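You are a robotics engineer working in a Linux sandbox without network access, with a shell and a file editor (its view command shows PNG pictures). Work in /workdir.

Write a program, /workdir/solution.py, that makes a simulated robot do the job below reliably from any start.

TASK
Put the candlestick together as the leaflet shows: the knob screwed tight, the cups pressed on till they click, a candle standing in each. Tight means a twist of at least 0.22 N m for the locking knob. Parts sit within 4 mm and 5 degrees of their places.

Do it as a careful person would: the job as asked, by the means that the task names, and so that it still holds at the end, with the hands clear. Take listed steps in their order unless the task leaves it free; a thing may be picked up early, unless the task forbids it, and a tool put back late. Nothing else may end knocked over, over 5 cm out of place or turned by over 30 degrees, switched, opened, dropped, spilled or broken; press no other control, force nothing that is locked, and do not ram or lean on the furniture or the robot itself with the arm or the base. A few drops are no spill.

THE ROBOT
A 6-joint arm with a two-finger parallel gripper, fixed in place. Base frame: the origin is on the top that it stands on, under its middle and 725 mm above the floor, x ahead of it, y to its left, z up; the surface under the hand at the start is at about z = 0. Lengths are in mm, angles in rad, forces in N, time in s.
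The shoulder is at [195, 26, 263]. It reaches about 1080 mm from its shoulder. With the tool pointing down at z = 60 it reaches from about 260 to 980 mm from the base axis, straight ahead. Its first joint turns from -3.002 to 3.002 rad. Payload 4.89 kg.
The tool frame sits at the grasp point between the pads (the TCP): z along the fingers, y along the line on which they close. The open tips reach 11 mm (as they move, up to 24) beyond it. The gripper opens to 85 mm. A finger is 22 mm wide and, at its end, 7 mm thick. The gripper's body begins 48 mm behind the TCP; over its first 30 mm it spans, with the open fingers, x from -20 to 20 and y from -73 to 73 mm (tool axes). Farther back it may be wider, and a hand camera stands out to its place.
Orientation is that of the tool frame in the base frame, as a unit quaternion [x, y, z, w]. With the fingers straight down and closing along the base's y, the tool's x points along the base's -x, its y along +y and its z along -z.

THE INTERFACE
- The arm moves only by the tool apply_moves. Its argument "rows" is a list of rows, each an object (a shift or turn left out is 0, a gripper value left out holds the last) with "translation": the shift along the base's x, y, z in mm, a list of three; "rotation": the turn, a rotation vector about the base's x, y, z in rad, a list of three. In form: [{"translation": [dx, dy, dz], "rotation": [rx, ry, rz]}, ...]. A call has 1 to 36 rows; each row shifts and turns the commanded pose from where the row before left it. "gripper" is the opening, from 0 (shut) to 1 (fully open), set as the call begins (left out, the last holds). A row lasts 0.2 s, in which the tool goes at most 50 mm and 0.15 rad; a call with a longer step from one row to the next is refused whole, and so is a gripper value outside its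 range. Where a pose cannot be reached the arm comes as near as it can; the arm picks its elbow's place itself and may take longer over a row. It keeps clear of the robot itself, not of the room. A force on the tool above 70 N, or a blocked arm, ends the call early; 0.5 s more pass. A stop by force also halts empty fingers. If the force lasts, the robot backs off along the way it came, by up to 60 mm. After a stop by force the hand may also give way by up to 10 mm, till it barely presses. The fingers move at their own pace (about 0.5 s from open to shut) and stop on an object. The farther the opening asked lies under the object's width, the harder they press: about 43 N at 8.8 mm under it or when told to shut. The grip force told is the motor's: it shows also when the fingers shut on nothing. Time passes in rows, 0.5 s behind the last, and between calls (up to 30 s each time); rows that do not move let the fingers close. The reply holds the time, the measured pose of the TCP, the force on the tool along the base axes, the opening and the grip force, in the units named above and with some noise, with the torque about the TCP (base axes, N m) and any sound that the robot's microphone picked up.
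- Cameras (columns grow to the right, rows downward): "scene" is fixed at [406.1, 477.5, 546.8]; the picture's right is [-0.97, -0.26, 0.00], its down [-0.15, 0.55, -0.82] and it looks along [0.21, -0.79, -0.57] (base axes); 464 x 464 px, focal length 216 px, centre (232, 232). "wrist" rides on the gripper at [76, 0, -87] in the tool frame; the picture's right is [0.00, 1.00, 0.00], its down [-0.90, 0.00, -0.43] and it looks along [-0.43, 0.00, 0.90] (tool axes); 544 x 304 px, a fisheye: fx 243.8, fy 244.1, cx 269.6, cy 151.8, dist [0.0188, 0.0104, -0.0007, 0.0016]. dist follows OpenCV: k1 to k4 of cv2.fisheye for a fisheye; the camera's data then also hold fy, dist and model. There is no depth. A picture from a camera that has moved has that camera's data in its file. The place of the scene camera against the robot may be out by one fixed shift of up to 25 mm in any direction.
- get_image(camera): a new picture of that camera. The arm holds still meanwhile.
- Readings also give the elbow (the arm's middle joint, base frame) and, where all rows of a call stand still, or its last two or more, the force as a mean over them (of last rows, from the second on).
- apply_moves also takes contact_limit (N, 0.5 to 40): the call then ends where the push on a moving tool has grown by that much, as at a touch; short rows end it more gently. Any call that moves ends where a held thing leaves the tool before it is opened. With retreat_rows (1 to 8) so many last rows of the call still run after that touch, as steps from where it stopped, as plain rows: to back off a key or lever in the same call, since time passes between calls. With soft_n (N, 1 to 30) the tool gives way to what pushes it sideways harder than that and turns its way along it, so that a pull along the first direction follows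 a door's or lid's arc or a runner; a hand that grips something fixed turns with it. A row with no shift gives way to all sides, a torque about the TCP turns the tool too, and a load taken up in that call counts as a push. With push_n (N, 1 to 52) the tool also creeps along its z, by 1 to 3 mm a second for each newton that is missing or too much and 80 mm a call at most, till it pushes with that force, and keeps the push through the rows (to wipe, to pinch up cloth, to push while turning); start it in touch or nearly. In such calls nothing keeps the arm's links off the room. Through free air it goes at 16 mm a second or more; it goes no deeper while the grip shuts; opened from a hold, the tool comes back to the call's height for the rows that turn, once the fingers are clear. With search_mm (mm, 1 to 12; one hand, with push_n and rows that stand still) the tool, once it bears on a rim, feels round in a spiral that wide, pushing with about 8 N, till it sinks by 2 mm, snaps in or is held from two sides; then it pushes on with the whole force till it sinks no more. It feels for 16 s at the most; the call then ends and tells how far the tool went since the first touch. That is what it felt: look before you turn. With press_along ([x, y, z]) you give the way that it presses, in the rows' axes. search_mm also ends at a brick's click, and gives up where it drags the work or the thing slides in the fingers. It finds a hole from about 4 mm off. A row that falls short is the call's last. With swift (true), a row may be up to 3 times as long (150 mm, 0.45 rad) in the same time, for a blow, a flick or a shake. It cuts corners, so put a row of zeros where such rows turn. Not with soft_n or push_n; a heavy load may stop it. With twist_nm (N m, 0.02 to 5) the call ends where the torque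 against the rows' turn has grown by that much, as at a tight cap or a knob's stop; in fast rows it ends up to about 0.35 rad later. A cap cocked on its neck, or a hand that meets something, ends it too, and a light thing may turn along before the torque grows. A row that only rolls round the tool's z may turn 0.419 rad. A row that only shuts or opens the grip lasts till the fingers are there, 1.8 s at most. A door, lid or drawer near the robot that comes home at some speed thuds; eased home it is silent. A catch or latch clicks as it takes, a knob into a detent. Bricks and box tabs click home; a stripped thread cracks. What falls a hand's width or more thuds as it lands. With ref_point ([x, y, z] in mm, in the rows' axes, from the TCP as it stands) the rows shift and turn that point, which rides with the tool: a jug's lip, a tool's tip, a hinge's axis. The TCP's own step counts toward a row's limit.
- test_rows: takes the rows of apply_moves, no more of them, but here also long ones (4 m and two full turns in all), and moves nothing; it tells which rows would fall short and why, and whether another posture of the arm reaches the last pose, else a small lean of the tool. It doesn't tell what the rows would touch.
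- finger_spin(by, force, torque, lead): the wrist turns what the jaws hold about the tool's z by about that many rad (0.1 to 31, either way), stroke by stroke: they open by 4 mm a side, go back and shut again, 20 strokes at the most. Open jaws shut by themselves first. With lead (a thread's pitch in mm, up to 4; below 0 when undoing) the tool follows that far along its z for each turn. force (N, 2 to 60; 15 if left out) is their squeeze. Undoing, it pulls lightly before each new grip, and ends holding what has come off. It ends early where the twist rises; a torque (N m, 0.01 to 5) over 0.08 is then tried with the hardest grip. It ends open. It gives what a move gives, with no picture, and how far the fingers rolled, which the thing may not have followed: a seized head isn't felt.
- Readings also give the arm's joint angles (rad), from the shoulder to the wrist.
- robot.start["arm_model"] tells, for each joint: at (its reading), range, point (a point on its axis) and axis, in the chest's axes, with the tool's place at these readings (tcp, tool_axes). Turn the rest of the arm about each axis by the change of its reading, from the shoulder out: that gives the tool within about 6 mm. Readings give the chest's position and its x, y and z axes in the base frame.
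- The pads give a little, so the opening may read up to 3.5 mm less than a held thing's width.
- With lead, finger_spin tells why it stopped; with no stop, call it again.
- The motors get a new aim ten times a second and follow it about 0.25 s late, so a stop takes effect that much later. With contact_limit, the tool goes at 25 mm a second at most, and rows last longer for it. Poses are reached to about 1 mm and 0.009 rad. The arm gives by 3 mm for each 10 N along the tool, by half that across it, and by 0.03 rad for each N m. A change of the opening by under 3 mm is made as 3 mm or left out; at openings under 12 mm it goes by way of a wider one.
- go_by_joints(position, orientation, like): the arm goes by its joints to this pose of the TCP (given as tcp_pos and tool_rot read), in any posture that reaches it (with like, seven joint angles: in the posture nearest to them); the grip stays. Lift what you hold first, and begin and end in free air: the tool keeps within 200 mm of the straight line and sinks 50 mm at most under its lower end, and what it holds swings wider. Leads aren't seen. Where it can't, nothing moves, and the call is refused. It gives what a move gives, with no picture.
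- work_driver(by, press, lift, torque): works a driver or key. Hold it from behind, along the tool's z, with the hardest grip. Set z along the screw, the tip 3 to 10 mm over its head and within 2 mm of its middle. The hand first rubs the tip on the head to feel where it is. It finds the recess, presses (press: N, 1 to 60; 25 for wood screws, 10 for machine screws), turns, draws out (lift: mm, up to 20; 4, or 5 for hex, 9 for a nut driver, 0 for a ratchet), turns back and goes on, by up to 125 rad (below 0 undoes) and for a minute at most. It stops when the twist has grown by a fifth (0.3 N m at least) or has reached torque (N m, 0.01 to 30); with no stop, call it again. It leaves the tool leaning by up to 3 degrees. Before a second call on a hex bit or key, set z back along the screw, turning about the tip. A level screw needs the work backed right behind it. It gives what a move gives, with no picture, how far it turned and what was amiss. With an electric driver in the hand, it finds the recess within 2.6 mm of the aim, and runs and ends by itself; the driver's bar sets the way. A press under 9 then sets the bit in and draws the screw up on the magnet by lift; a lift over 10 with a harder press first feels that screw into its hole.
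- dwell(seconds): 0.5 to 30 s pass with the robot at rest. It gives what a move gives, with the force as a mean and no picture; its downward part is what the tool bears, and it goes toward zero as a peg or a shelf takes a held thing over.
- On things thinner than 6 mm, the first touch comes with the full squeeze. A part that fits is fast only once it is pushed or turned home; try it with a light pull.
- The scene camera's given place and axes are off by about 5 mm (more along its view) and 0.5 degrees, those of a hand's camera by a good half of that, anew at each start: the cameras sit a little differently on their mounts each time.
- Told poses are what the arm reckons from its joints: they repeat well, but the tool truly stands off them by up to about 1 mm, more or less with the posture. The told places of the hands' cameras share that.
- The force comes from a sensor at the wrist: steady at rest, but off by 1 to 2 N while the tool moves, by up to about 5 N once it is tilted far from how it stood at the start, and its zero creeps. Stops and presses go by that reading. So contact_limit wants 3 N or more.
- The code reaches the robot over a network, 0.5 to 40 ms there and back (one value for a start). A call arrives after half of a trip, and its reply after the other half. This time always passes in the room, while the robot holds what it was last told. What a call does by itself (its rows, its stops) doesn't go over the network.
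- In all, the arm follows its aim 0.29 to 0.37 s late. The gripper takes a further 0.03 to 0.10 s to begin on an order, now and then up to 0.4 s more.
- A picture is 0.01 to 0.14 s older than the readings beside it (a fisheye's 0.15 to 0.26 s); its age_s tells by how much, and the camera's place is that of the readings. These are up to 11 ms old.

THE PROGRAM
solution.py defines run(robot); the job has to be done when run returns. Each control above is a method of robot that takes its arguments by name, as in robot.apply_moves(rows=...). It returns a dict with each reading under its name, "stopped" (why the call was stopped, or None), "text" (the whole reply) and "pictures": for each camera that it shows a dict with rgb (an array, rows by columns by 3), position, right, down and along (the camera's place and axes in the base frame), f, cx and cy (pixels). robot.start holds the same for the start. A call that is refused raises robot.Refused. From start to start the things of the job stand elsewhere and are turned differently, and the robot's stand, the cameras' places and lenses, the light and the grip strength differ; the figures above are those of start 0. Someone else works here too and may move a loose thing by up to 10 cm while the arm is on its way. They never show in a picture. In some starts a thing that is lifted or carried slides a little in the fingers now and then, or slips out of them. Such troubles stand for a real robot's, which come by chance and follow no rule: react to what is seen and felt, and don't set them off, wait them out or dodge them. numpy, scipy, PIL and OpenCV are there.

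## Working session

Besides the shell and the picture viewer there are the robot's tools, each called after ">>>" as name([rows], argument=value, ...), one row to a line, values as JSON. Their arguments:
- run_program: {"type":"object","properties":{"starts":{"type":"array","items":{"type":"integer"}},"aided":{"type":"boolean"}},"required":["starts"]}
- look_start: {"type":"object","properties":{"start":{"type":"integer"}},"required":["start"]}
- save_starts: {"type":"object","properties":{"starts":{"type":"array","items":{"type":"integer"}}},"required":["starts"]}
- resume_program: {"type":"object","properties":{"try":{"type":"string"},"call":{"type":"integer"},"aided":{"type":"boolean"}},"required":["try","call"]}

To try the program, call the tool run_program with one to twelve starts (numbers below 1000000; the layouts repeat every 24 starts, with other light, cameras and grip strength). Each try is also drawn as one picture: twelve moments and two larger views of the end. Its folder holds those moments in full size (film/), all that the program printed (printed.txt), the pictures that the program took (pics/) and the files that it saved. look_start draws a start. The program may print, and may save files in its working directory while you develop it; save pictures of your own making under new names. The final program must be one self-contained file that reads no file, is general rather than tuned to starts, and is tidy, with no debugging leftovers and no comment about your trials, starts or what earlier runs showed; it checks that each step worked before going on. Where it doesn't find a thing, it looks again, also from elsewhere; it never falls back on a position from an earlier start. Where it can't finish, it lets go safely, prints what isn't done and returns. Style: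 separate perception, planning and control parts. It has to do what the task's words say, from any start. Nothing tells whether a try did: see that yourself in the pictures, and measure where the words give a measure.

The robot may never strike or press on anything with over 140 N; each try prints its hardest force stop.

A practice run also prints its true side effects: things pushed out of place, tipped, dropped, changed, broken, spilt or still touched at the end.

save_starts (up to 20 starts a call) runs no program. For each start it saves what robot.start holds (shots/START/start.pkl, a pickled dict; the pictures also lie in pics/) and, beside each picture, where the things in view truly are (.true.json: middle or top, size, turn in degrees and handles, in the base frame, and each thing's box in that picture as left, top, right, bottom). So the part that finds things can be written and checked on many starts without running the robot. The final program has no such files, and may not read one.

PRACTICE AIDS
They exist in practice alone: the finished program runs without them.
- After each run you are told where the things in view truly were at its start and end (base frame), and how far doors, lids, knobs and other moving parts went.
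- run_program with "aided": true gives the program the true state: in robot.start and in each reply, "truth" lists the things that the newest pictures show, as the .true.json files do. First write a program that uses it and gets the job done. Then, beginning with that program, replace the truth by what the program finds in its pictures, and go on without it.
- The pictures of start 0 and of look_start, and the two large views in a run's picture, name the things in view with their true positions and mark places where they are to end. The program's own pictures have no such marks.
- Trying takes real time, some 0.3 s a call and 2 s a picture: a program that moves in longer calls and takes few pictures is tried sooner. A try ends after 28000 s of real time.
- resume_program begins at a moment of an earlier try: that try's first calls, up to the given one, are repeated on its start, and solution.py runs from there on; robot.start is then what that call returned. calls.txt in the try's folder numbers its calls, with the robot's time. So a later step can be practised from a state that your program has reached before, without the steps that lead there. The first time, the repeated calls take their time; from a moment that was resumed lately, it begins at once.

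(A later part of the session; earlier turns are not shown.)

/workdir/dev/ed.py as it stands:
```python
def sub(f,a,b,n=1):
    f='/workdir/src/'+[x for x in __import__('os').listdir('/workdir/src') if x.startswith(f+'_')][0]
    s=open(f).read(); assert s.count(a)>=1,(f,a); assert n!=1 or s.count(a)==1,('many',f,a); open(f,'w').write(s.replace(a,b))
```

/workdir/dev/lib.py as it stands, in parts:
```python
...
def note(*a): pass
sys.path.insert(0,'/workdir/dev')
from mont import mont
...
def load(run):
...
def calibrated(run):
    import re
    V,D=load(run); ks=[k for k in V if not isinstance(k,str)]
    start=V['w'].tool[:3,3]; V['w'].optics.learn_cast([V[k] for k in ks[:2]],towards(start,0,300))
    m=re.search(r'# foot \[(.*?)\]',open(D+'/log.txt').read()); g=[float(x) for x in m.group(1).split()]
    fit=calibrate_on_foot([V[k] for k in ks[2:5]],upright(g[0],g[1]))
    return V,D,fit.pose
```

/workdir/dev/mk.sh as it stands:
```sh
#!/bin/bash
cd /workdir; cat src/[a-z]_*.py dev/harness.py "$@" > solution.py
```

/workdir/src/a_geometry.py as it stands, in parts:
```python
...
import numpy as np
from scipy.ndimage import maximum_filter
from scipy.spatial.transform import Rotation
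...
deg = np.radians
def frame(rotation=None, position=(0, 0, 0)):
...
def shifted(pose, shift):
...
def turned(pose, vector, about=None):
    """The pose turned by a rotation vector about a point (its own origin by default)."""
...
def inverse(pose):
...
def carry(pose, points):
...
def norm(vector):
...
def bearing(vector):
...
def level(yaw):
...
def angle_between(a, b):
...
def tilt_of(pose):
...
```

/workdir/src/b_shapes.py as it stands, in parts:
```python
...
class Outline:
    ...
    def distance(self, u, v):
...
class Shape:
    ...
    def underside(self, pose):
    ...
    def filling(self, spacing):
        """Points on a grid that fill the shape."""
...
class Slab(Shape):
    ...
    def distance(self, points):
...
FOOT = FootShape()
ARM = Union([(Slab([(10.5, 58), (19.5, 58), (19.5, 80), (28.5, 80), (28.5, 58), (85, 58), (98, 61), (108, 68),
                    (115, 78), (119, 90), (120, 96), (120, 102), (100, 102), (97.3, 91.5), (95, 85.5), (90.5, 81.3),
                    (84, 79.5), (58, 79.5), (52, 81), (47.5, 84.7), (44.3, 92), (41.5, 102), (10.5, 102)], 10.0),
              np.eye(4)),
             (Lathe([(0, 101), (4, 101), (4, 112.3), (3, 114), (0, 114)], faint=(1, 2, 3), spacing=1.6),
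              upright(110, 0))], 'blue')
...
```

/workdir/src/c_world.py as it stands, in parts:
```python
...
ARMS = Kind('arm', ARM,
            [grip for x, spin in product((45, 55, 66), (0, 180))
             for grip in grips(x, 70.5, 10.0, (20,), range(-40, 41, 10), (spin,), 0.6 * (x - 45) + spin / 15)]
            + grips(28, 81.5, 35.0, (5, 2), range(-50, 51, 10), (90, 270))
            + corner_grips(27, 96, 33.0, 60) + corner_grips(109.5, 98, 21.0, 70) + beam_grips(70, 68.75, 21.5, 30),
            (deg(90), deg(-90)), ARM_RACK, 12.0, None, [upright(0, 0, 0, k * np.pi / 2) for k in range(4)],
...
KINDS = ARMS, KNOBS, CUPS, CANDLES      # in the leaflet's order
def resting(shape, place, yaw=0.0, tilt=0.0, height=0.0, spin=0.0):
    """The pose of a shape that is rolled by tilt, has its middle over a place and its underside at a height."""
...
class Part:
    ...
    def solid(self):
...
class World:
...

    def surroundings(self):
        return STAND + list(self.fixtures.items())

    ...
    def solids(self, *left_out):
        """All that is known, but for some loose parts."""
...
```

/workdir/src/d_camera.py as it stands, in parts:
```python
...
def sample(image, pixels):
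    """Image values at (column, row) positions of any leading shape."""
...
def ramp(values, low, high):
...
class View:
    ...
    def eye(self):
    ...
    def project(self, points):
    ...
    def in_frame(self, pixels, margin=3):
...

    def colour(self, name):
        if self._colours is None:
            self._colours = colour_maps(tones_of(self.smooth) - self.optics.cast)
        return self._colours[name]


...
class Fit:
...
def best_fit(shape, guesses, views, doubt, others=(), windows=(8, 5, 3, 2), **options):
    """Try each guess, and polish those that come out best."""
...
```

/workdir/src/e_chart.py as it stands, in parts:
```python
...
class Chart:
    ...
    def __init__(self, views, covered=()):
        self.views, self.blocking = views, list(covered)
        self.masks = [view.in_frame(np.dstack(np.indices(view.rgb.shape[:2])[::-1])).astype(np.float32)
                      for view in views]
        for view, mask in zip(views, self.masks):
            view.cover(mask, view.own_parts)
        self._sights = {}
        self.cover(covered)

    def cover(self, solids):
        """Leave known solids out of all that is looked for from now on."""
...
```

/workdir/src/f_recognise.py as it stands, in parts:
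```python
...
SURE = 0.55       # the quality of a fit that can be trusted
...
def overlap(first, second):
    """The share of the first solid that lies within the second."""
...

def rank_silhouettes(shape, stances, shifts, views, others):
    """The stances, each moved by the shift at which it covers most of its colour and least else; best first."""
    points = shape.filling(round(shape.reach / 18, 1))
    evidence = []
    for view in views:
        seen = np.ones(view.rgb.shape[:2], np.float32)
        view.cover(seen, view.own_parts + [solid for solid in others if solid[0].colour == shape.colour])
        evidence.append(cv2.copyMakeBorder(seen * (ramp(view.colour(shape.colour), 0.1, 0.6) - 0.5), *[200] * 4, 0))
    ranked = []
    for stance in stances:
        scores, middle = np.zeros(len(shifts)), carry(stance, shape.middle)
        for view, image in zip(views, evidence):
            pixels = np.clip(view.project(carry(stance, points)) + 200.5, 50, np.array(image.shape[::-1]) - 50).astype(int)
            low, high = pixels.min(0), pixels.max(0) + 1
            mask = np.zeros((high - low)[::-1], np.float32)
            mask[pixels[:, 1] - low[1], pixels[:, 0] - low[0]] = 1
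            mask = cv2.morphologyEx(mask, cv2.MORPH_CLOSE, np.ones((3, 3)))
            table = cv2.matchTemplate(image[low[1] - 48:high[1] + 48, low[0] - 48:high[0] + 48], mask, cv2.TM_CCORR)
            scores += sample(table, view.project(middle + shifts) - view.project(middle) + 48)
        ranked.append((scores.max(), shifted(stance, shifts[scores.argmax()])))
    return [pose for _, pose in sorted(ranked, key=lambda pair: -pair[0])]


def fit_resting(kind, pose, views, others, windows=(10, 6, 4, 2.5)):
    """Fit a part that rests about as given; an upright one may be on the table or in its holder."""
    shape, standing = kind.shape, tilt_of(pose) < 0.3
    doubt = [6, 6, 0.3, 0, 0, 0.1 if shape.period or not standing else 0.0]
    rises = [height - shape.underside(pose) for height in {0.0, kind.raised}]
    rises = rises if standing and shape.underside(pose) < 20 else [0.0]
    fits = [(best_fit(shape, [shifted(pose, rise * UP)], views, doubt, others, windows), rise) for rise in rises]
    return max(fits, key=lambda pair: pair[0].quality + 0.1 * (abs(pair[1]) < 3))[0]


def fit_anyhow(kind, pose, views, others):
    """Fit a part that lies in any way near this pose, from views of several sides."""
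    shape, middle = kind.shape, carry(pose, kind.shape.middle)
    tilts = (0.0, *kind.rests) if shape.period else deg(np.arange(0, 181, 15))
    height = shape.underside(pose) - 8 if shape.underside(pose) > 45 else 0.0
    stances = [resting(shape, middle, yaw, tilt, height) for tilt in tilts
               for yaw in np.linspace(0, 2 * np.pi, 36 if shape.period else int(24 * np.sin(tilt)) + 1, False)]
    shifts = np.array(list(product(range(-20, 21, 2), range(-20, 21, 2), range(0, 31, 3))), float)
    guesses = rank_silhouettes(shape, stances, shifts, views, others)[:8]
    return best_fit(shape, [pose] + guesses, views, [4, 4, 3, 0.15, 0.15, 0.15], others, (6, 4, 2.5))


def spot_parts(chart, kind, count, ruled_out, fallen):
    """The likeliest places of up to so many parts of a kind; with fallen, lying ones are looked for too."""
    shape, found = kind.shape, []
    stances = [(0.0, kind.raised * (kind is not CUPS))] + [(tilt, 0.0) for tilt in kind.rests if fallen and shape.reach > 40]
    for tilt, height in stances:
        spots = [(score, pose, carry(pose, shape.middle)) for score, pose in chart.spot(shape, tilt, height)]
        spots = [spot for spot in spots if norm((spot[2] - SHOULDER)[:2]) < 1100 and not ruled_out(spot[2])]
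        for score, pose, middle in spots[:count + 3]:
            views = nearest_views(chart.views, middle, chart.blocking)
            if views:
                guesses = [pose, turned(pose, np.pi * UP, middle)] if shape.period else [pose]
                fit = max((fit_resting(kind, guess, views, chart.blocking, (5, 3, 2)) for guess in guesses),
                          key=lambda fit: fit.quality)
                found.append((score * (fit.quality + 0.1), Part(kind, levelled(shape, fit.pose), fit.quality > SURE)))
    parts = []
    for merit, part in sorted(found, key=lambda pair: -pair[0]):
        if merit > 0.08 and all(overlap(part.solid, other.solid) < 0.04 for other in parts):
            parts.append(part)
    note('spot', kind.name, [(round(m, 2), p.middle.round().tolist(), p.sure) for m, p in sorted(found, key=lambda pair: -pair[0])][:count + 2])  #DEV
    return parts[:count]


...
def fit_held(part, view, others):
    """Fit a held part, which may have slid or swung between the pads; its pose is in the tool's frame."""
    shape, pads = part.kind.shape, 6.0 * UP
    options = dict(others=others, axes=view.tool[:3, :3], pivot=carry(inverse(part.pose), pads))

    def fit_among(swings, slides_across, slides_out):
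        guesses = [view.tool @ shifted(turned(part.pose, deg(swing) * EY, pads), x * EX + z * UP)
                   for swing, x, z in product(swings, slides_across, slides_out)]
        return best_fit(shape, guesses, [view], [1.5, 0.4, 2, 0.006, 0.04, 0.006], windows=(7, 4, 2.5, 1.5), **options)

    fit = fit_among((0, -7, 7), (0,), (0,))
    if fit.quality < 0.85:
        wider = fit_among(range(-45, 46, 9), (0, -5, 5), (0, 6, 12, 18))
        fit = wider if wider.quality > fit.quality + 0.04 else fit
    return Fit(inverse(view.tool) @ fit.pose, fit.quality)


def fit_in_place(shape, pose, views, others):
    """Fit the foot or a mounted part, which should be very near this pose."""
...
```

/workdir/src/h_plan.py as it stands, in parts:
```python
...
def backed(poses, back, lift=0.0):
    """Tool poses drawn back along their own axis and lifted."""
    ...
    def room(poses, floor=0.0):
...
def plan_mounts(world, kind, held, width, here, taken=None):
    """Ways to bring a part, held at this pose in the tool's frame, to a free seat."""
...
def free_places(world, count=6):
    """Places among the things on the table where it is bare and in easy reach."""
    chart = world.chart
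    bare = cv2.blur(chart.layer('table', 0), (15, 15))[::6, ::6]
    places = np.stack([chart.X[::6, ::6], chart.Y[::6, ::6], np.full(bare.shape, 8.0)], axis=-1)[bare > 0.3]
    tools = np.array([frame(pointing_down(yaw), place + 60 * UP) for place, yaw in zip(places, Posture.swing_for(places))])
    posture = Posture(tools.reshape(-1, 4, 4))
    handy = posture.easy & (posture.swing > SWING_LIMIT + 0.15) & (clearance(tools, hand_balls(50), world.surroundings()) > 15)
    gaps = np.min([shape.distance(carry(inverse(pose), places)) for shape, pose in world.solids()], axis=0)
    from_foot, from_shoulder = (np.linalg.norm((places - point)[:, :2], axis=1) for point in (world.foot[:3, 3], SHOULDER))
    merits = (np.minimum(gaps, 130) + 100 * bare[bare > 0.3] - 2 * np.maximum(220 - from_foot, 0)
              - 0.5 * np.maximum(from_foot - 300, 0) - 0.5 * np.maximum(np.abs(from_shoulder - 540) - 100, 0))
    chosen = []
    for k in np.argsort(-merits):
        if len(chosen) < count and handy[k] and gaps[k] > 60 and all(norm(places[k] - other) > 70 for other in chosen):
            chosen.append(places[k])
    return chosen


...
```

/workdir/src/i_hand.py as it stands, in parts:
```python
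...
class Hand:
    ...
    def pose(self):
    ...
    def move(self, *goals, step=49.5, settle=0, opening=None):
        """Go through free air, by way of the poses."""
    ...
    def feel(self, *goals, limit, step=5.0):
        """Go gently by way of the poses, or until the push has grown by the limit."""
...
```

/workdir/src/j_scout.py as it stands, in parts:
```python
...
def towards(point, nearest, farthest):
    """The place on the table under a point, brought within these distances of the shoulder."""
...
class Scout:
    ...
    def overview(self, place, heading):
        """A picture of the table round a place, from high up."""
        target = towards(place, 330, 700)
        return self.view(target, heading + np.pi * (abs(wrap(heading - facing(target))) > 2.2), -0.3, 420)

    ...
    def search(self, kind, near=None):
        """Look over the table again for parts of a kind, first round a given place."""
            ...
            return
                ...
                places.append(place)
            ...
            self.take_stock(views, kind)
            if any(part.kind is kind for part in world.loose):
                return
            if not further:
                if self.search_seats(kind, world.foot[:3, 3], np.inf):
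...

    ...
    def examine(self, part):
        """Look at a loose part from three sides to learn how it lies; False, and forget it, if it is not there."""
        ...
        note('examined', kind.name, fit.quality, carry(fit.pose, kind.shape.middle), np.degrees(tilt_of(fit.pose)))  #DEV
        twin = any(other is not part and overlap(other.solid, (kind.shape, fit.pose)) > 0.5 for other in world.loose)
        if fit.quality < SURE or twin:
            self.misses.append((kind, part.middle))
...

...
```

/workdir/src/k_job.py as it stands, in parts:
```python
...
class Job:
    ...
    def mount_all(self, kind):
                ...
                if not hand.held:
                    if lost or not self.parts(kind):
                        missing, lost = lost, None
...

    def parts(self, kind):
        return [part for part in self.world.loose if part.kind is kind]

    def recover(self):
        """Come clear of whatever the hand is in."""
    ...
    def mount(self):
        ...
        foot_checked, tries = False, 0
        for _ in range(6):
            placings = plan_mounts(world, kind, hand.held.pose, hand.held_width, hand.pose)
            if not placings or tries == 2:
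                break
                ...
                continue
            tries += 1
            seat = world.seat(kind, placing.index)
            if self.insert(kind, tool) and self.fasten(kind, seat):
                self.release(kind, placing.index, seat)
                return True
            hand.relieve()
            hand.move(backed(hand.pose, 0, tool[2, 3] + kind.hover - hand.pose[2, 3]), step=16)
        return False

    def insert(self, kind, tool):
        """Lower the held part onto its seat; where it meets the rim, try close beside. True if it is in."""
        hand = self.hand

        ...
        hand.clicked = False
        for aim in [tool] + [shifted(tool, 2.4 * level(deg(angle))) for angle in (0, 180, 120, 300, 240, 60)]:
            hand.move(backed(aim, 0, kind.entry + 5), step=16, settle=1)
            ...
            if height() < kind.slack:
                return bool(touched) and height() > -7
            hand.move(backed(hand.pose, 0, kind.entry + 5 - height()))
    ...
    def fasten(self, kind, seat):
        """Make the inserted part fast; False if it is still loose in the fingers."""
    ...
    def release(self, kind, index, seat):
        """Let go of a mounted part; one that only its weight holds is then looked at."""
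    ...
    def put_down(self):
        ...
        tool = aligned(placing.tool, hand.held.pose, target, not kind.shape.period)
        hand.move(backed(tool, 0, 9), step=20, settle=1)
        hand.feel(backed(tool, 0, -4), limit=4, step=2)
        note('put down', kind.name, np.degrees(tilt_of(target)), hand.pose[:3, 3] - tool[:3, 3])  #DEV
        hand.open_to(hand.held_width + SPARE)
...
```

```bash
cd /workdir; cp -r src bak/src_c; cat > /tmp/e.py <<'E'
import sys; sys.path.insert(0,'/workdir/dev')
from ed import sub
s=open('/workdir/src/f_recognise.py').read()
a=s.index('def rank_silhouettes'); b=s.index('def fit_resting')
s=s[:a]+'''def colour_evidence(shape, view, others):
    """For each pixel: from -0.5 to 0.5 as it has the shape's colour; 0 where that tells nothing."""
    seen = view.field()
    view.cover(seen, [solid for solid in others if solid[0].colour == shape.colour])
    return seen * (ramp(view.colour(shape.colour), 0.1, 0.6) - 0.5)


def colour_heap(shape, near, views, others):
    """The middle of the space round a point that has the shape's colour in the views, or None."""
    steps = np.arange(-130, 131, 4.0)
    grid = np.stack(np.meshgrid(near[0] + steps, near[1] + steps, np.arange(3, near[2] + 70, 4.0)), axis=-1)
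    votes = np.array([sample(colour_evidence(shape, view, others), view.project(grid)) for view in views])
    filled = (votes.sum(0) > 0.7) & (votes.min(0) > -0.3)
    density = gaussian_filter(filled.astype(float), shape.reach / 10) * (1 - np.linalg.norm(grid - near, axis=-1) / 400)
    heap = filled & (np.linalg.norm(grid - grid.reshape(-1, 3)[density.argmax()], axis=-1) < 1.3 * shape.reach)
    return grid[heap].mean(0) if heap.sum() > 20 else None


def rank_silhouettes(shape, stances, shifts, views, others):
    """The stances, each moved by the shift at which it covers most of its colour and least else; best first."""
    points = shape.filling(round(shape.reach / 18, 1))
    evidence = [cv2.copyMakeBorder(colour_evidence(shape, view, others), *[200] * 4, 0) for view in views]
    ranked = []
    for stance in stances:
        scores, middle = -1e6 * (shape.underside(stance) + shifts[:, 2] < -8), carry(stance, shape.middle)
        for view, image in zip(views, evidence):
            pixels = np.clip(view.project(carry(stance, points)) + 200.5, 50, np.array(image.shape[::-1]) - 50).astype(int)
            low, high = pixels.min(0), pixels.max(0) + 1
            mask = np.zeros((high - low)[::-1], np.float32)
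            mask[pixels[:, 1] - low[1], pixels[:, 0] - low[0]] = 1
            mask = cv2.morphologyEx(mask, cv2.MORPH_CLOSE, np.ones((3, 3)))
            table = cv2.matchTemplate(image[low[1] - 48:high[1] + 48, low[0] - 48:high[0] + 48], mask, cv2.TM_CCORR)
            scores += sample(table, view.project(middle + shifts) - view.project(middle) + 48)
        ranked.append((scores.max(), shifted(stance, shifts[scores.argmax()])))
    return [pose for _, pose in sorted(ranked, key=lambda pair: -pair[0])]


'''+s[b:]
a=s.index('def fit_anyhow'); b=s.index('def spot_parts')
s=s[:a]+'''def fit_anyhow(kind, pose, views, others):
    """Fit a part that lies in any way near this pose, from views of several sides."""
    shape, middle = kind.shape, carry(pose, kind.shape.middle)

    def ranked(stances, sideways, upward):
        return rank_silhouettes(shape, stances, np.array(list(product(sideways, sideways, upward)), float), views, others)

    def polished(guesses):
        return best_fit(shape, guesses, views, [4, 4, 3, 0.15, 0.15, 0.15], others, (6, 4, 2.5))

    tilts = (0.0, *kind.rests) if shape.period else deg(np.arange(0, 181, 15))
    height = shape.underside(pose) - 8 if shape.underside(pose) > 45 else 0.0
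    stances = [resting(shape, middle, yaw, tilt, height) for tilt in tilts
               for yaw in np.linspace(0, 2 * np.pi, 36 if shape.period else int(24 * np.sin(tilt)) + 1, False)]
    fit = polished([pose] + ranked(stances, range(-20, 21, 2), range(0, 31, 3))[:8])
    heap = colour_heap(shape, middle, views, others) if fit.quality < SURE + 0.1 else None
    if heap is None:
        return fit
    rotations = Rotation.random(2000 if shape.period else 250, 0).as_matrix()
    rough = ranked([frame(r, heap - r @ shape.middle) for r in rotations], range(-24, 25, 4), range(-24, 25, 4))[:12]
    stances = [turned(stance, deg(vector), carry(stance, shape.middle))
               for stance in rough for vector in product((-9, 0, 9), repeat=3)]
    return max(fit, polished(ranked(stances, range(-8, 9, 2), range(-8, 9, 2))[:16]), key=lambda fit: fit.quality)


'''+s[b:]
open('/workdir/src/f_recognise.py','w').write(s)
sub('a','import maximum_filter','import gaussian_filter, maximum_filter')
sub('d','''    def colour(self, name):''','''    def field(self):
        """A mask of the pixels that show the room."""
        mask = self.in_frame(np.dstack(np.indices(self.rgb.shape[:2])[::-1])).astype(np.float32)
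        self.cover(mask, self.own_parts)
        return mask

    def colour(self, name):''')
sub('e','''        self.masks = [view.in_frame(np.dstack(np.indices(view.rgb.shape[:2])[::-1])).astype(np.float32)
                      for view in views]
        for view, mask in zip(views, self.masks):
            view.cover(mask, view.own_parts)
''','''        self.masks = [view.field() for view in views]
''')
sub('f','''    def fit_among(swings, slides_across, slides_out):''','''    def fit_among(swings, slides_across, slides_out, looseness=0.04):''')
sub('f','''[1.5, 0.4, 2, 0.006, 0.04, 0.006]''','''[1.5, 0.4, 1.5, 0.004, looseness, 0.004]''')
sub('f','''else fit
    return Fit(inverse(view.tool)''','''else fit
    if angle_between(fit.pose[:3, 2], (view.tool @ part.pose)[:3, 2]) < deg(3.2):
        steady = fit_among((0,), (0,), (0,), 0.004)
        fit = steady if steady.quality > fit.quality - 0.15 else fit
    return Fit(inverse(view.tool)''')
sub('j','towards(place, 330, 700)','towards(place, 330, 850)')
sub('j','''            if any(part.kind is kind for part in world.loose):
                return
''','''            if any([part.sure or self.examine(part) for part in world.loose_parts(kind)]):
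                return
''')
sub('c','''    def surroundings(self):''','''    def loose_parts(self, kind):
        return [part for part in self.loose if part.kind is kind]

    def surroundings(self):''')
sub('k','''    def parts(self, kind):
        return [part for part in self.world.loose if part.kind is kind]

''','')
sub('k','self.parts(kind)','self.world.loose_parts(kind)',2)
sub('h','''              - 0.5 * np.maximum(from_foot - 300, 0) -''','''              - np.maximum(world.airspace.distance(places[:, 0], places[:, 1]) + 200, 0)
              - 0.5 * np.maximum(from_foot - 300, 0) -''')
sub('k','''        for _ in range(6):
            placings = plan_mounts(world, kind, hand.held.pose, hand.held_width, hand.pose)
            if not placings or tries == 2:''','''        for _ in range(7):
            placings = plan_mounts(world, kind, hand.held.pose, hand.held_width, hand.pose)
            if not placings or tries == 3:''')
sub('k','''            tries += 1
            seat = world.seat(kind, placing.index)
            if self.insert(kind, tool) and self.fasten(kind, seat):
                self.release(kind, placing.index, seat)
                return True
''','''            seat = world.seat(kind, placing.index)
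            if self.insert(kind, tool, bearing(tool[:3, 0]) + deg(60) * tries) and self.fasten(kind, seat):
                self.release(kind, placing.index, seat)
                return True
            tries += 1
''')
sub('k','''    def insert(self, kind, tool):
        """Lower the held part onto its seat; where it meets the rim, try close beside. True if it is in."""''','''    def insert(self, kind, tool, heading):
        """Lower the held part onto its seat; if it meets the rim, try both ways along a heading. True if it is in."""''')
sub('k','''        for aim in [tool] + [shifted(tool, 2.4 * level(deg(angle))) for angle in (0, 180, 120, 300, 240, 60)]:''','''        for aim in (shifted(tool, aside * level(heading)) for aside in (0, 2.2, -2.2)):''')
sub('k','''return bool(touched) and height() > -7''','''return bool(touched) and height() > -7 and norm(hand.pose[:2, 3] - tool[:2, 3]) < 5''')
E
python3 /tmp/e.py; cat > /tmp/t11.py <<'E'
import sys; sys.path.insert(0,'/workdir/dev')
from lib import *
K={k.name:k for k in KINDS}
for run in sys.argv[1:]:
    V,D,foot=calibrated(run); n=0; pics=[]; M=[]; ims=[]
    for l in open(D+'/log.txt'):
        if l.startswith('['):
            n=int(l[1:l.index(']')])
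            if 'picture' in l: pics.append(n)
        m=re.match(r'   # confirm arm (\d) ([\d.]+)',l)
        if m and float(m.group(2))>.55: M.append((ARM,foot@ARMS.seats[int(m.group(1))]))
        m=re.match(r'   # examined (\w+) ([\d.]+) \[(.*?)\]',l)
        if m and float(m.group(2))<.65:
            k=K[m.group(1)]; vs=[V[i] for i in pics[-3:]]
            A=sum(np.eye(3)-np.outer(v.told[:3,2],v.told[:3,2]) for v in vs); c=np.linalg.solve(A,sum((np.eye(3)-np.outer(v.told[:3,2],v.told[:3,2]))@v.told[:3,3] for v in vs))
            T=sorted([t for t in pickle.load(open(f'{D}/v{n:03d}.pkl','rb'))['truth'] if t['name'].endswith(' '+k.name)],key=lambda t:norm(np.array(t['centre'])-c))[:1]
            others=[(FOOT,foot)]+M; t0=time.time()
            f=fit_anyhow(k,frame(None,c-k.shape.middle),vs,others)
            print(run,n,k.name,'was',m.group(2),'guess',c.round(),'heap',colour_heap(k.shape,c,vs,others),'->',round(f.quality,2),carry(f.pose,k.shape.middle).round(),round(np.degrees(tilt_of(f.pose))),'truth',[(t['centre'],t['tilt']) for t in T],round(time.time()-t0),flush=True)
E
(python3 /tmp/t11.py 019_start2 018_start13 > /tmp/o1 2>&1 & timeout 500 python3 /tmp/t11.py 019_start9 >/tmp/o2 2>&1; wait); cat /tmp/o1 /tmp/o2
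```

```text
019_start2 106 arm was 0.30 guess [ 595. -279.   87.] heap [ 590.64 -280.3    56.91] -> 0.81 [ 600. -277.   54.] 60 truth [([597.0, -278.0, 55.0], 59)] 9
019_start2 175 arm was 0.23 guess [ 867. -249.   41.] heap [ 918.42 -276.55   16.04] -> 0.83 [ 912. -286.    5.] 90 truth [([911.0, -288.0, 5.0], 90)] 8
019_start2 205 arm was 0.17 guess [ 935. -236.   29.] heap [ 917.71 -275.88   16.79] -> 0.87 [ 912. -287.    5.] 90 truth [([911.0, -288.0, 5.0], 90)] 9
019_start2 235 arm was 0.41 guess [ 930. -325.   28.] heap [ 918.81 -284.86   16.13] -> 0.77 [ 912. -286.    5.] 91 truth [([911.0, -288.0, 5.0], 90)] 8
019_start2 265 arm was 0.23 guess [ 897. -231.   40.] heap [ 918.51 -275.81   17.18] -> 0.8 [ 912. -286.    5.] 90 truth [([911.0, -288.0, 5.0], 90)] 8
019_start2 295 arm was 0.14 guess [ 912. -346.   40.] heap [ 917.71 -285.07   14.2 ] -> 0.82 [ 912. -286.    5.] 90 truth [([911.0, -288.0, 5.0], 90)] 8
019_start2 364 arm was 0.26 guess [ 918. -205.    3.] heap [ 919.58 -279.48   13.8 ] -> 0.78 [ 912. -287.    4.] 91 truth [([911.0, -288.0, 5.0], 90)] 8
019_start2 394 arm was 0.45 guess [ 894. -319.    6.] heap [ 917.58 -275.65   13.37] -> 0.84 [ 912. -286.    5.] 90 truth [([911.0, -288.0, 5.0], 90)] 8
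018_start13 344 cup was 0.29 guess [ 865. -255.   18.] heap [ 821.7  -232.35   54.47] -> 0.41 [ 815. -226.   52.] 156 truth [([606.0, -336.0, 18.0], 0)] 4
018_start13 507 candle was 0.00 guess [ 870. -257.    8.] heap [ 819.62 -232.95   47.48] -> 0.75 [ 824. -231.   70.] 2 truth [([822.0, -232.0, 54.0], 0)] 3
019_start9 236 arm was 0.21 guess [590. -43.  86.] heap [576.75 -45.4   87.3 ] -> 0.81 [591. -43.  59.] 68 truth [([590.0, -43.0, 60.0], 68)] 10
019_start9 246 arm was 0.00 guess [ 916. -352.    5.] heap None -> 0.0 [ 912. -352.    2.] 6 truth [([590.0, -43.0, 60.0], 68)] 1
019_start9 279 arm was 0.22 guess [588. -31.  40.] heap [588.71 -45.48  51.21] -> 0.73 [591. -43.  60.] 68 truth [([590.0, -43.0, 60.0], 68)] 10
019_start9 291 arm was 0.26 guess [589. -42.  85.] heap [578.2  -43.68  80.  ] -> 0.75 [591. -43.  59.] 68 truth [([590.0, -43.0, 60.0], 68)] 10
019_start9 348 arm was 0.22 guess [589. -43.  86.] heap [576.65 -45.43  87.33] -> 0.78 [591. -43.  60.] 68 truth [([590.0, -43.0, 60.0], 68)] 10
019_start9 357 arm was 0.00 guess [521.  20.  86.] heap [578.   -42.41  90.2 ] -> 0.72 [591. -44.  60.] 68 truth [([460.0, -48.0, 85.0], 2)] 9
019_start9 385 arm was 0.16 guess [589.   7.   6.] heap [577.87 -36.48  62.36] -> 0.72 [591. -43.  60.] 68 truth [([590.0, -43.0, 60.0], 68)] 10
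019_start9 397 arm was 0.26 guess [588. -43.  87.] heap [578.08 -43.78  80.39] -> 0.74 [590. -43.  60.] 68 truth [([590.0, -43.0, 60.0], 68)] 10
019_start9 454 arm was 0.25 guess [589. -43.  86.] heap [576.19 -45.47  87.7 ] -> 0.8 [591. -43.  59.] 68 truth [([590.0, -43.0, 60.0], 68)] 10
019_start9 463 arm was 0.00 guess [521.  20.  85.] heap [577.49 -42.2   90.03] -> 0.75 [591. -43.  60.] 68 truth [([460.0, -48.0, 85.0], 2)] 10
019_start9 521 arm was 0.23 guess [589. -43.  86.] heap [576.18 -45.4   88.01] -> 0.78 [591. -43.  60.] 68 truth [([590.0, -43.0, 60.0], 68)] 11
019_start9 530 arm was 0.00 guess [521.  20.  86.] heap [577.79 -42.26  89.63] -> 0.75 [591. -43.  60.] 68 truth [([460.0, -48.0, 85.0], 2)] 9
019_start9 558 arm was 0.17 guess [591.   7.   4.] heap [579.12 -36.18  59.69] -> 0.72 [591. -43.  60.] 68 truth [([590.0, -43.0, 60.0], 68)] 10
019_start9 570 arm was 0.31 guess [589. -43.  85.] heap [578.43 -43.61  80.83] -> 0.77 [591. -43.  60.] 68 truth [([590.0, -43.0, 60.0], 68)] 10
019_start9 627 arm was 0.25 guess [589. -42.  84.] heap [576.32 -45.46  87.68] -> 0.73 [591. -43.  60.] 68 truth [([590.0, -43.0, 60.0], 68)] 10
019_start9 636 arm was 0.00 guess [521.  21.  85.] heap [578.34 -42.4   90.15] -> 0.73 [590. -43.  60.] 68 truth [([460.0, -48.0, 85.0], 2)] 9
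019_start9 694 arm was 0.23 guess [589. -43.  85.] heap [576.2  -45.42  87.31] -> 0.75 [591. -43.  59.] 68 truth [([590.0, -43.0, 60.0], 68)] 11
019_start9 703 arm was 0.00 guess [521.  20.  86.] heap [577.7  -42.35  90.12] -> 0.79 [592. -43.  60.] 67 truth [([460.0, -48.0, 85.0], 2)] 9
```

```bash
cd /workdir; cat > /tmp/e.py <<'E'
import sys; sys.path.insert(0,'/workdir/dev')
from ed import sub
sub('j','''        twin = any(other is not part and overlap(other.solid, (kind.shape, fit.pose)) > 0.5 for other in world.loose)
''','''        twin = any(overlap((kind.shape, fit.pose), solid) > 0.5 for solid in world.solids(part) if solid[0] is kind.shape)
''')
sub('k','''        hand.move(backed(tool, 0, 9), step=20, settle=1)
        hand.feel(backed(tool, 0, -4), limit=4, step=2)
''','''        hand.move(backed(tool, 0, 14), step=20, settle=1)
        hand.feel(backed(tool, 0, -12), limit=4, step=2)
''')
E
python3 /tmp/e.py; dev/mk.sh
```

```text
(no output)
```

>>> run_program(starts=[125,136,132,127,141,123,134,128,142,135,137,139])

```text
start 125: the simulator could not run this start; take another

start 136: the simulator could not run this start; take another

start 132: the simulator could not run this start; take another

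start 127: the simulator could not run this start; take another

start 141: the program ran to its end; ended at 3 s after 3 calls; force stops 0; side effects: none; picture: runs/020_start141/film.png
truly, at the start (base frame, mm): candlestick foot middle [347.0, -346.0, 57.0], turned -176.0 degrees; candlestick arm middle [341.0, -12.0, 40.0], turned 17.0 degrees; taper candle middle [342.0, -548.0, 54.0], turned -82.0 degrees; candlestick arm middle [353.0, -52.0, 40.0], turned 17.0 degrees; taper candle middle [350.0, -598.0, 54.0], turned -82.0 degrees; candlestick arm middle [365.0, -93.0, 40.0], turned 17.0 degrees; taper candle middle [357.0, -647.0, 54.0], turned -82.0 degrees; candlestick arm middle [377.0, -133.0, 40.0], turned 17.0 degrees; taper candle middle [364.0, -696.0, 54.0], turned -82.0 degrees; candle cup middle [461.0, -740.0, 18.0], turned 85.0 degrees; candle cup middle [125.0, -299.0, 18.0], turned 176.0 degrees; candle cup middle [491.0, -656.0, 18.0], turned 138.0 degrees; candle cup middle [177.0, -480.0, 32.0], turned -73.0 degrees; locking knob middle [207.0, -196.0, 20.0], turned 111.0 degrees; cup holder middle [174.0, -589.0, 12.0], turned -97.0 degrees
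truly, at the end (base frame, mm): candlestick foot middle [347.0, -346.0, 57.0], turned -176.0 degrees; candlestick arm middle [341.0, -12.0, 40.0], turned 17.0 degrees; taper candle middle [342.0, -548.0, 54.0], turned -82.0 degrees; candlestick arm middle [353.0, -52.0, 40.0], turned 17.0 degrees; taper candle middle [350.0, -598.0, 54.0], turned -82.0 degrees; candlestick arm middle [365.0, -93.0, 40.0], turned 17.0 degrees; taper candle middle [357.0, -647.0, 54.0], turned -82.0 degrees; candlestick arm middle [377.0, -133.0, 40.0], turned 17.0 degrees; taper candle middle [364.0, -696.0, 54.0], turned -82.0 degrees; candle cup middle [461.0, -740.0, 18.0], turned 85.0 degrees; candle cup middle [125.0, -299.0, 18.0], turned 176.0 degrees; candle cup middle [491.0, -656.0, 18.0], turned 138.0 degrees; candle cup middle [177.0, -480.0, 32.0], turned -73.0 degrees; locking knob middle [207.0, -196.0, 20.0], turned 111.0 degrees; cup holder middle [174.0, -589.0, 12.0], turned -97.0 degrees; candle holder middle [353.0, -622.0, 14.0], turned -82.0 degrees
Stopped: a move fell short (None).
Not mounted: 4 arm(s), 1 knob(s), 4 cup(s), 4 candle(s).

start 123: the simulator could not run this start; take another

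start 134: the program ran to its end; ended at 600 s after 275 calls; force stops 0; side effects: none; picture: runs/020_start134/film.png
truly, at the start (base frame, mm): candlestick foot middle [151.0, -425.0, 57.0], turned -81.0 degrees; candlestick arm middle [354.0, -139.0, 40.0], turned -11.0 degrees; taper candle middle [363.0, -505.0, 54.0], turned -104.0 degrees; candlestick arm middle [345.0, -180.0, 40.0], turned -11.0 degrees; taper candle middle [351.0, -554.0, 54.0], turned -104.0 degrees; candlestick arm middle [337.0, -221.0, 40.0], turned -11.0 degrees; taper candle middle [339.0, -602.0, 54.0], turned -104.0 degrees; candlestick arm middle [329.0, -262.0, 40.0], turned -11.0 degrees; taper candle middle [327.0, -651.0, 54.0], turned -104.0 degrees; candle cup middle [248.0, -820.0, 18.0], turned -9.0 degrees; candle cup middle [132.0, -705.0, 18.0], turned 72.0 degrees; candle cup middle [196.0, -549.0, 32.0], turned -101.0 degrees; candle cup middle [182.0, -818.0, 18.0], turned 32.0 degrees; locking knob middle [204.0, -298.0, 20.0], turned 102.0 degrees; cup holder middle [213.0, -656.0, 12.0], turned -87.0 degrees; candle holder middle [345.0, -578.0, 14.0], turned -104.0 degrees
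truly, at the end (base frame, mm): candlestick foot middle [151.0, -424.0, 57.0], turned -81.0 degrees; candlestick arm middle [141.0, -360.0, 86.0], turned 99.0 degrees; taper candle middle [168.0, -531.0, 165.0], turned -125.0 degrees; candlestick arm middle [87.0, -435.0, 85.0], turned -170.0 degrees; taper candle middle [259.0, -407.0, 165.0], turned -109.0 degrees; candlestick arm middle [161.0, -488.0, 86.0], turned -81.0 degrees; taper candle middle [133.0, -316.0, 166.0], turned -125.0 degrees; candlestick arm middle [215.0, -413.0, 85.0], turned 9.0 degrees; taper candle middle [43.0, -443.0, 165.0], turned -125.0 degrees; candle cup middle [43.0, -443.0, 120.0], turned 91.0 degrees; candle cup middle [259.0, -407.0, 120.0], turned 171.0 degrees; candle cup middle [168.0, -532.0, 120.0], turned -31.0 degrees; candle cup middle [134.0, -316.0, 120.0], turned 132.0 degrees; locking knob middle [151.0, -424.0, 122.0], turned -139.0 degrees; cup holder middle [213.0, -656.0, 12.0], turned -87.0 degrees; candle holder middle [345.0, -578.0, 14.0], turned -104.0 degrees
The candlestick is put together.

start 128: the program ran to its end; ended at 558 s after 256 calls; force stops 0; side effects: none; picture: runs/020_start128/film.png
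truly, at the start (base frame, mm): candlestick foot middle [606.0, -289.0, 57.0], turned -91.0 degrees; candlestick arm middle [859.0, -292.0, 40.0], turned -116.0 degrees; taper candle middle [433.0, -393.0, 54.0], turned 163.0 degrees; candlestick arm middle [821.0, -274.0, 40.0], turned -116.0 degrees; taper candle middle [385.0, -379.0, 54.0], turned 163.0 degrees; candlestick arm middle [783.0, -256.0, 40.0], turned -116.0 degrees; taper candle middle [337.0, -364.0, 54.0], turned 163.0 degrees; candlestick arm middle [745.0, -238.0, 40.0], turned -116.0 degrees; taper candle middle [289.0, -349.0, 54.0], turned 163.0 degrees; candle cup middle [460.0, -181.0, 18.0], turned -150.0 degrees; candle cup middle [138.0, -258.0, 18.0], turned 72.0 degrees; candle cup middle [540.0, -410.0, 18.0], turned 61.0 degrees; candle cup middle [536.0, -156.0, 18.0], turned -73.0 degrees; locking knob middle [449.0, -97.0, 20.0], turned -125.0 degrees; cup holder middle [290.0, -215.0, 12.0], turned 180.0 degrees; candle holder middle [361.0, -371.0, 14.0], turned 163.0 degrees
truly, at the end (base frame, mm): candlestick foot middle [606.0, -288.0, 57.0], turned -91.0 degrees; candlestick arm middle [607.0, -224.0, 86.0], turned 89.0 degrees; taper candle middle [607.0, -179.0, 166.0], turned -168.0 degrees; candlestick arm middle [671.0, -289.0, 85.0], turned -1.0 degrees; taper candle middle [715.0, -290.0, 165.0], turned -167.0 degrees; candlestick arm middle [542.0, -288.0, 85.0], turned 179.0 degrees; taper candle middle [604.0, -398.0, 165.0], turned -168.0 degrees; candlestick arm middle [605.0, -353.0, 86.0], turned -91.0 degrees; taper candle middle [497.0, -288.0, 165.0], turned -168.0 degrees; candle cup middle [497.0, -287.0, 120.0], turned 165.0 degrees; candle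 cup middle [608.0, -179.0, 120.0], turned 173.0 degrees; candle cup middle [604.0, -398.0, 120.0], turned 45.0 degrees; candle cup middle [715.0, -290.0, 120.0], turned 16.0 degrees; locking knob middle [606.0, -288.0, 122.0], turned -149.0 degrees; leaflet middle [602.0, -565.0, 133.0], turned 180.0 degrees; arm holder middle [801.0, -264.0, 11.0], turned 154.0 degrees
The candlestick is put together.

start 142: the program crashed; ended at 569 s after 244 calls; force stops 0; side effects: none; picture: runs/020_start142/film.png
truly, at the start (base frame, mm): candlestick foot middle [617.0, -121.0, 57.0], turned -19.0 degrees; candlestick arm middle [873.0, -371.0, 40.0], turned -93.0 degrees; taper candle middle [358.0, -404.0, 54.0], turned 164.0 degrees; candlestick arm middle [831.0, -369.0, 40.0], turned -93.0 degrees; taper candle middle [310.0, -391.0, 54.0], turned 164.0 degrees; candlestick arm middle [789.0, -366.0, 40.0], turned -93.0 degrees; taper candle middle [262.0, -377.0, 54.0], turned 164.0 degrees; candlestick arm middle [747.0, -364.0, 40.0], turned -93.0 degrees; taper candle middle [214.0, -364.0, 54.0], turned 164.0 degrees; candle cup middle [439.0, -357.0, 18.0], turned -141.0 degrees; candle cup middle [119.0, -261.0, 18.0], turned 88.0 degrees; candle cup middle [299.0, -119.0, 18.0], turned 155.0 degrees; candle cup middle [372.0, -157.0, 18.0], turned 15.0 degrees; locking knob middle [577.0, -363.0, 20.0], turned -3.0 degrees
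truly, at the end (base frame, mm): candlestick foot middle [616.0, -121.0, 57.0], turned -19.0 degrees; candlestick arm middle [555.0, -100.0, 86.0], turned 161.0 degrees; taper candle middle [358.0, -404.0, 54.0], turned 164.0 degrees; candlestick arm middle [638.0, -60.0, 85.0], turned 71.0 degrees; taper candle middle [310.0, -391.0, 54.0], turned 164.0 degrees; candlestick arm middle [678.0, -142.0, 86.0], turned -18.0 degrees; taper candle middle [262.0, -377.0, 54.0], turned 164.0 degrees; candlestick arm middle [595.0, -182.0, 86.0], turned -110.0 degrees; taper candle middle [214.0, -364.0, 54.0], turned 164.0 degrees; candle cup middle [580.0, -224.0, 120.0], turned -90.0 degrees; candle cup middle [113.0, -280.0, 17.0], turned 91.0 degrees; candle cup middle [653.0, -18.0, 120.0], turned 151.0 degrees; candle cup middle [720.0, -156.0, 120.0], turned 41.0 degrees; locking knob middle [616.0, -121.0, 122.0], turned 44.0 degrees; candle holder middle [286.0, -384.0, 14.0], turned 164.0 degrees; cup holder middle [290.0, -215.0, 12.0], turned 180.0 degrees
0.  ,   0.  ,   1.  ]]), width=21.0, cost=72.5, family=(109.5, -60, 270)), Grip(pose=array([[  0.  ,   1.  ,   0.  , 109.5 ],
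       [  0.42,  -0.  ,   0.91, -22.26],
       [  0.91,   0.  ,  -0.42,  97.92],
       [  0.  ,   0.  ,   0.  ,   1.  ]]), width=21.0, cost=75.0, family=(109.5, -65, 270)), Grip(pose=array([[ -1.  ,   0.  ,   0.  ,  70.  ],
       [  0.  ,   0.  ,   1.  , -19.97],
       [  0.  ,   1.  ,   0.  ,  68.75],
       [  0.  ,   0.  ,   0.  ,   1.  ]]), width=21.5, cost=30, family=(70, 0)), Grip(pose=array([[ 1.  ,  0.  , -0.  , 70.  ],
       [ 0.  ,  0.  , -1.  , 19.97],
       [ 0.  ,  1.  , -0.  , 68.75],
       [ 0.  ,  0.  ,  0.  ,  1.  ]]), width=21.5, cost=30, family=(70, 1)), Grip(pose=array([[  1.  ,  -0.  ,   0.  ,  70.  ],
       [  0.  ,  -0.  ,   1.  , -19.97],
       [  0.  ,  -1.  ,   0.  ,  68.75],
       [  0.  ,   0.  ,   0.  ,   1.  ]]), width=21.5, cost=30, family=(70, 2)), Grip(pose=array([[-1.  , -0.  , -0.  , 70.  ],
       [ 0.  , -0.  , -1.  , 19.97],
       [ 0.  , -1.  , -0.  , 68.75],
       [ 0.  ,  0.  ,  0.  ,  1.  ]]), width=21.5, cost=30, family=(70, 3))], rests=(np.float64(1.5707963267948966), np.float64(-1.5707963267948966)), holder=<<run_path>.Slab object at 0x7fb595b520d0>, raised=12.0, carrier=None, seats=[array([[1., 0., 0., 0.],
       [0., 1., 0., 0.],
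       [0., 0., 1., 0.],
       [0., 0., 0., 1.]]), array([[ 0., -1.,  0.,  0.],
       [ 1.,  0.,  0.,  0.],
       [ 0.,  0.,  1.,  0.],
       [ 0.,  0.,  0.,  1.]]), array([[-1., -0.,  0.,  0.],
       [ 0., -1.,  0.,  0.],
       [ 0.,  0.,  1.,  0.],
       [ 0.,  0.,  0.,  1.]]), array([[-0.,  1.,  0.,  0.],
       [-1., -0.,  0.,  0.],
       [ 0.,  0.,  1.,  0.],
       [ 0.,  0.,  0.,  1.]])], entry=44, slack=4.5, hover=66, most_lean=np.float64(0.5585053606381855)), seats=[array([[  1. ,   0. ,   0. , 109.7],
       [  0. ,   1. ,   0. ,   0. ],
       [  0. ,   0. ,   1. , 102.5],
       [  0. ,   0. ,   0. ,   1. ]]), array([[  1. ,   0. ,   0. , 109.7],
       [  0. ,   1. ,   0. ,   0. ],
       [  0. ,   0. ,   1. , 102.5],
       [  0. ,   0. ,   0. ,   1. ]]), array([[  1. ,   0. ,   0. , 109.7],
       [  0. ,   1. ,   0. ,   0. ],
       [  0. ,   0. ,   1. , 102.5],
       [  0. ,   0. ,   0. ,   1. ]]), array([[  1. ,   0. ,   0. , 109.7],
       [  0. ,   1. ,   0. ,   0. ],
       [  0. ,   0. ,   1. , 102.5],
       [  0. ,   0. ,   0. ,   1. ]])], entry=15, slack=4.5, hover=52, most_lean=np.float64(0.4014257279586958)), 1)

start 135: the program did not end by itself; ended at 32 s after 22 calls; force stops 0; side effects: none; picture: runs/020_start135/film.png
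truly, at the start (base frame, mm): candlestick foot middle [554.0, -349.0, 57.0], turned -9.0 degrees; candlestick arm middle [849.0, -327.0, 40.0], turned -110.0 degrees; taper candle middle [258.0, -350.0, 54.0], turned 178.0 degrees; candlestick arm middle [810.0, -312.0, 40.0], turned -110.0 degrees; taper candle middle [208.0, -348.0, 54.0], turned 178.0 degrees; candlestick arm middle [770.0, -298.0, 40.0], turned -110.0 degrees; taper candle middle [158.0, -346.0, 54.0], turned 178.0 degrees; candlestick arm middle [731.0, -283.0, 40.0], turned -110.0 degrees; taper candle middle [108.0, -344.0, 54.0], turned 178.0 degrees; candle cup middle [420.0, -193.0, 18.0], turned -80.0 degrees; candle cup middle [92.0, -450.0, 18.0], turned -45.0 degrees; candle cup middle [253.0, -188.0, 18.0], turned -62.0 degrees; candle cup middle [382.0, -351.0, 18.0], turned -43.0 degrees; locking knob middle [536.0, -182.0, 20.0], turned -163.0 degrees; cup holder middle [240.0, -265.0, 12.0], turned 180.0 degrees
truly, at the end (base frame, mm): candlestick foot middle [554.0, -349.0, 57.0], turned -9.0 degrees; candlestick arm middle [849.0, -327.0, 40.0], turned -110.0 degrees; taper candle middle [258.0, -350.0, 54.0], turned 178.0 degrees; candlestick arm middle [810.0, -312.0, 40.0], turned -110.0 degrees; taper candle middle [208.0, -348.0, 54.0], turned 178.0 degrees; candlestick arm middle [770.0, -298.0, 40.0], turned -110.0 degrees; taper candle middle [158.0, -346.0, 54.0], turned 178.0 degrees; candlestick arm middle [731.0, -283.0, 40.0], turned -110.0 degrees; taper candle middle [108.0, -344.0, 54.0], turned 178.0 degrees; candle cup middle [420.0, -193.0, 18.0], turned -80.0 degrees; candle cup middle [92.0, -450.0, 18.0], turned -45.0 degrees; candle cup middle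 [253.0, -188.0, 18.0], turned -62.0 degrees; candle cup middle [382.0, -351.0, 18.0], turned -43.0 degrees; locking knob middle [536.0, -182.0, 20.0], turned -163.0 degrees; arm holder middle [790.0, -304.0, 11.0], turned 160.0 degrees

start 137: the program ran to its end; ended at 660 s after 291 calls; force stops 0; side effects: none; picture: runs/020_start137/film.png
truly, at the start (base frame, mm): candlestick foot middle [220.0, -399.0, 57.0], turned -87.0 degrees; candlestick arm middle [337.0, -131.0, 40.0], turned -35.0 degrees; taper candle middle [328.0, -611.0, 54.0], turned -100.0 degrees; candlestick arm middle [313.0, -165.0, 40.0], turned -35.0 degrees; taper candle middle [319.0, -660.0, 54.0], turned -100.0 degrees; candlestick arm middle [289.0, -200.0, 40.0], turned -35.0 degrees; taper candle middle [310.0, -709.0, 54.0], turned -100.0 degrees; candlestick arm middle [265.0, -234.0, 40.0], turned -35.0 degrees; taper candle middle [301.0, -758.0, 54.0], turned -100.0 degrees; candle cup middle [416.0, -588.0, 18.0], turned 109.0 degrees; candle cup middle [242.0, -517.0, 18.0], turned 28.0 degrees; candle cup middle [76.0, -531.0, 18.0], turned -32.0 degrees; candle cup middle [112.0, -741.0, 18.0], turned -21.0 degrees; locking knob middle [40.0, -459.0, 20.0], turned -91.0 degrees; cup holder middle [215.0, -660.0, 12.0], turned -90.0 degrees; candle holder middle [314.0, -685.0, 14.0], turned -100.0 degrees
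truly, at the end (base frame, mm): candlestick foot middle [220.0, -399.0, 57.0], turned -87.0 degrees; candlestick arm middle [216.0, -335.0, 86.0], turned 93.0 degrees; taper candle middle [329.0, -393.0, 166.0], turned -97.0 degrees; candlestick arm middle [156.0, -404.0, 86.0], turned -175.0 degrees; taper candle middle [223.0, -509.0, 165.0], turned -114.0 degrees; candlestick arm middle [222.0, -463.0, 86.0], turned -89.0 degrees; taper candle middle [111.0, -408.0, 165.0], turned -127.0 degrees; candlestick arm middle [285.0, -395.0, 86.0], turned 3.0 degrees; taper candle middle [214.0, -290.0, 165.0], turned -97.0 degrees; candle cup middle [329.0, -392.0, 120.0], turned 141.0 degrees; candle cup middle [214.0, -290.0, 120.0], turned 17.0 degrees; candle cup middle [223.0, -508.0, 120.0], turned 46.0 degrees; candle cup middle [111.0, -407.0, 120.0], turned 178.0 degrees; locking knob middle [220.0, -399.0, 122.0], turned -118.0 degrees; cup holder middle [215.0, -660.0, 12.0], turned -90.0 degrees; arm holder middle [300.0, -182.0, 11.0], turned -125.0 degrees
there is no free way for the arm; trying again
the grip on the cup is 14 mm wide; trying again
The candlestick is put together.

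start 139: the program ran to its end; ended at 697 s after 306 calls; force stops 0; side effects: none; picture: runs/020_start139/film.png
truly, at the start (base frame, mm): candlestick foot middle [532.0, -257.0, 57.0], turned 82.0 degrees; candlestick arm middle [863.0, -141.0, 40.0], turned -52.0 degrees; taper candle middle [353.0, -345.0, 54.0], turned -161.0 degrees; candlestick arm middle [830.0, -167.0, 40.0], turned -52.0 degrees; taper candle middle [305.0, -361.0, 54.0], turned -161.0 degrees; candlestick arm middle [797.0, -193.0, 40.0], turned -52.0 degrees; taper candle middle [258.0, -378.0, 54.0], turned -161.0 degrees; candlestick arm middle [764.0, -219.0, 40.0], turned -52.0 degrees; taper candle middle [211.0, -394.0, 54.0], turned -161.0 degrees; candle cup middle [512.0, -136.0, 18.0], turned -74.0 degrees; candle cup middle [176.0, -206.0, 18.0], turned -11.0 degrees; candle cup middle [112.0, -281.0, 18.0], turned 82.0 degrees; candle cup middle [457.0, -397.0, 18.0], turned -103.0 degrees; locking knob middle [504.0, -68.0, 20.0], turned -166.0 degrees; cup holder middle [300.0, -228.0, 12.0], turned -168.0 degrees; candle holder middle [282.0, -369.0, 14.0], turned -161.0 degrees
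truly, at the end (base frame, mm): candlestick foot middle [532.0, -257.0, 57.0], turned 82.0 degrees; candlestick arm middle [542.0, -194.0, 86.0], turned 81.0 degrees; taper candle middle [549.0, -150.0, 165.0], turned -111.0 degrees; candlestick arm middle [468.0, -249.0, 85.0], turned 172.0 degrees; taper candle middle [516.0, -365.0, 166.0], turned -139.0 degrees; candlestick arm middle [595.0, -267.0, 85.0], turned -9.0 degrees; taper candle middle [640.0, -274.0, 165.0], turned -123.0 degrees; candlestick arm middle [523.0, -321.0, 86.0], turned -98.0 degrees; taper candle middle [423.0, -243.0, 165.0], turned -124.0 degrees; candle cup middle [423.0, -243.0, 120.0], turned -21.0 degrees; candle cup middle [549.0, -150.0, 120.0], turned 40.0 degrees; candle cup middle [516.0, -365.0, 120.0], turned 104.0 degrees; candle cup middle [640.0, -274.0, 120.0], turned -124.0 degrees; locking knob middle [532.0, -257.0, 122.0], turned 144.0 degrees; leaflet middle [537.0, -562.0, 133.0], turned 180.0 degrees; cup holder middle [300.0, -228.0, 12.0], turned -168.0 degrees
The candlestick is put together.
```

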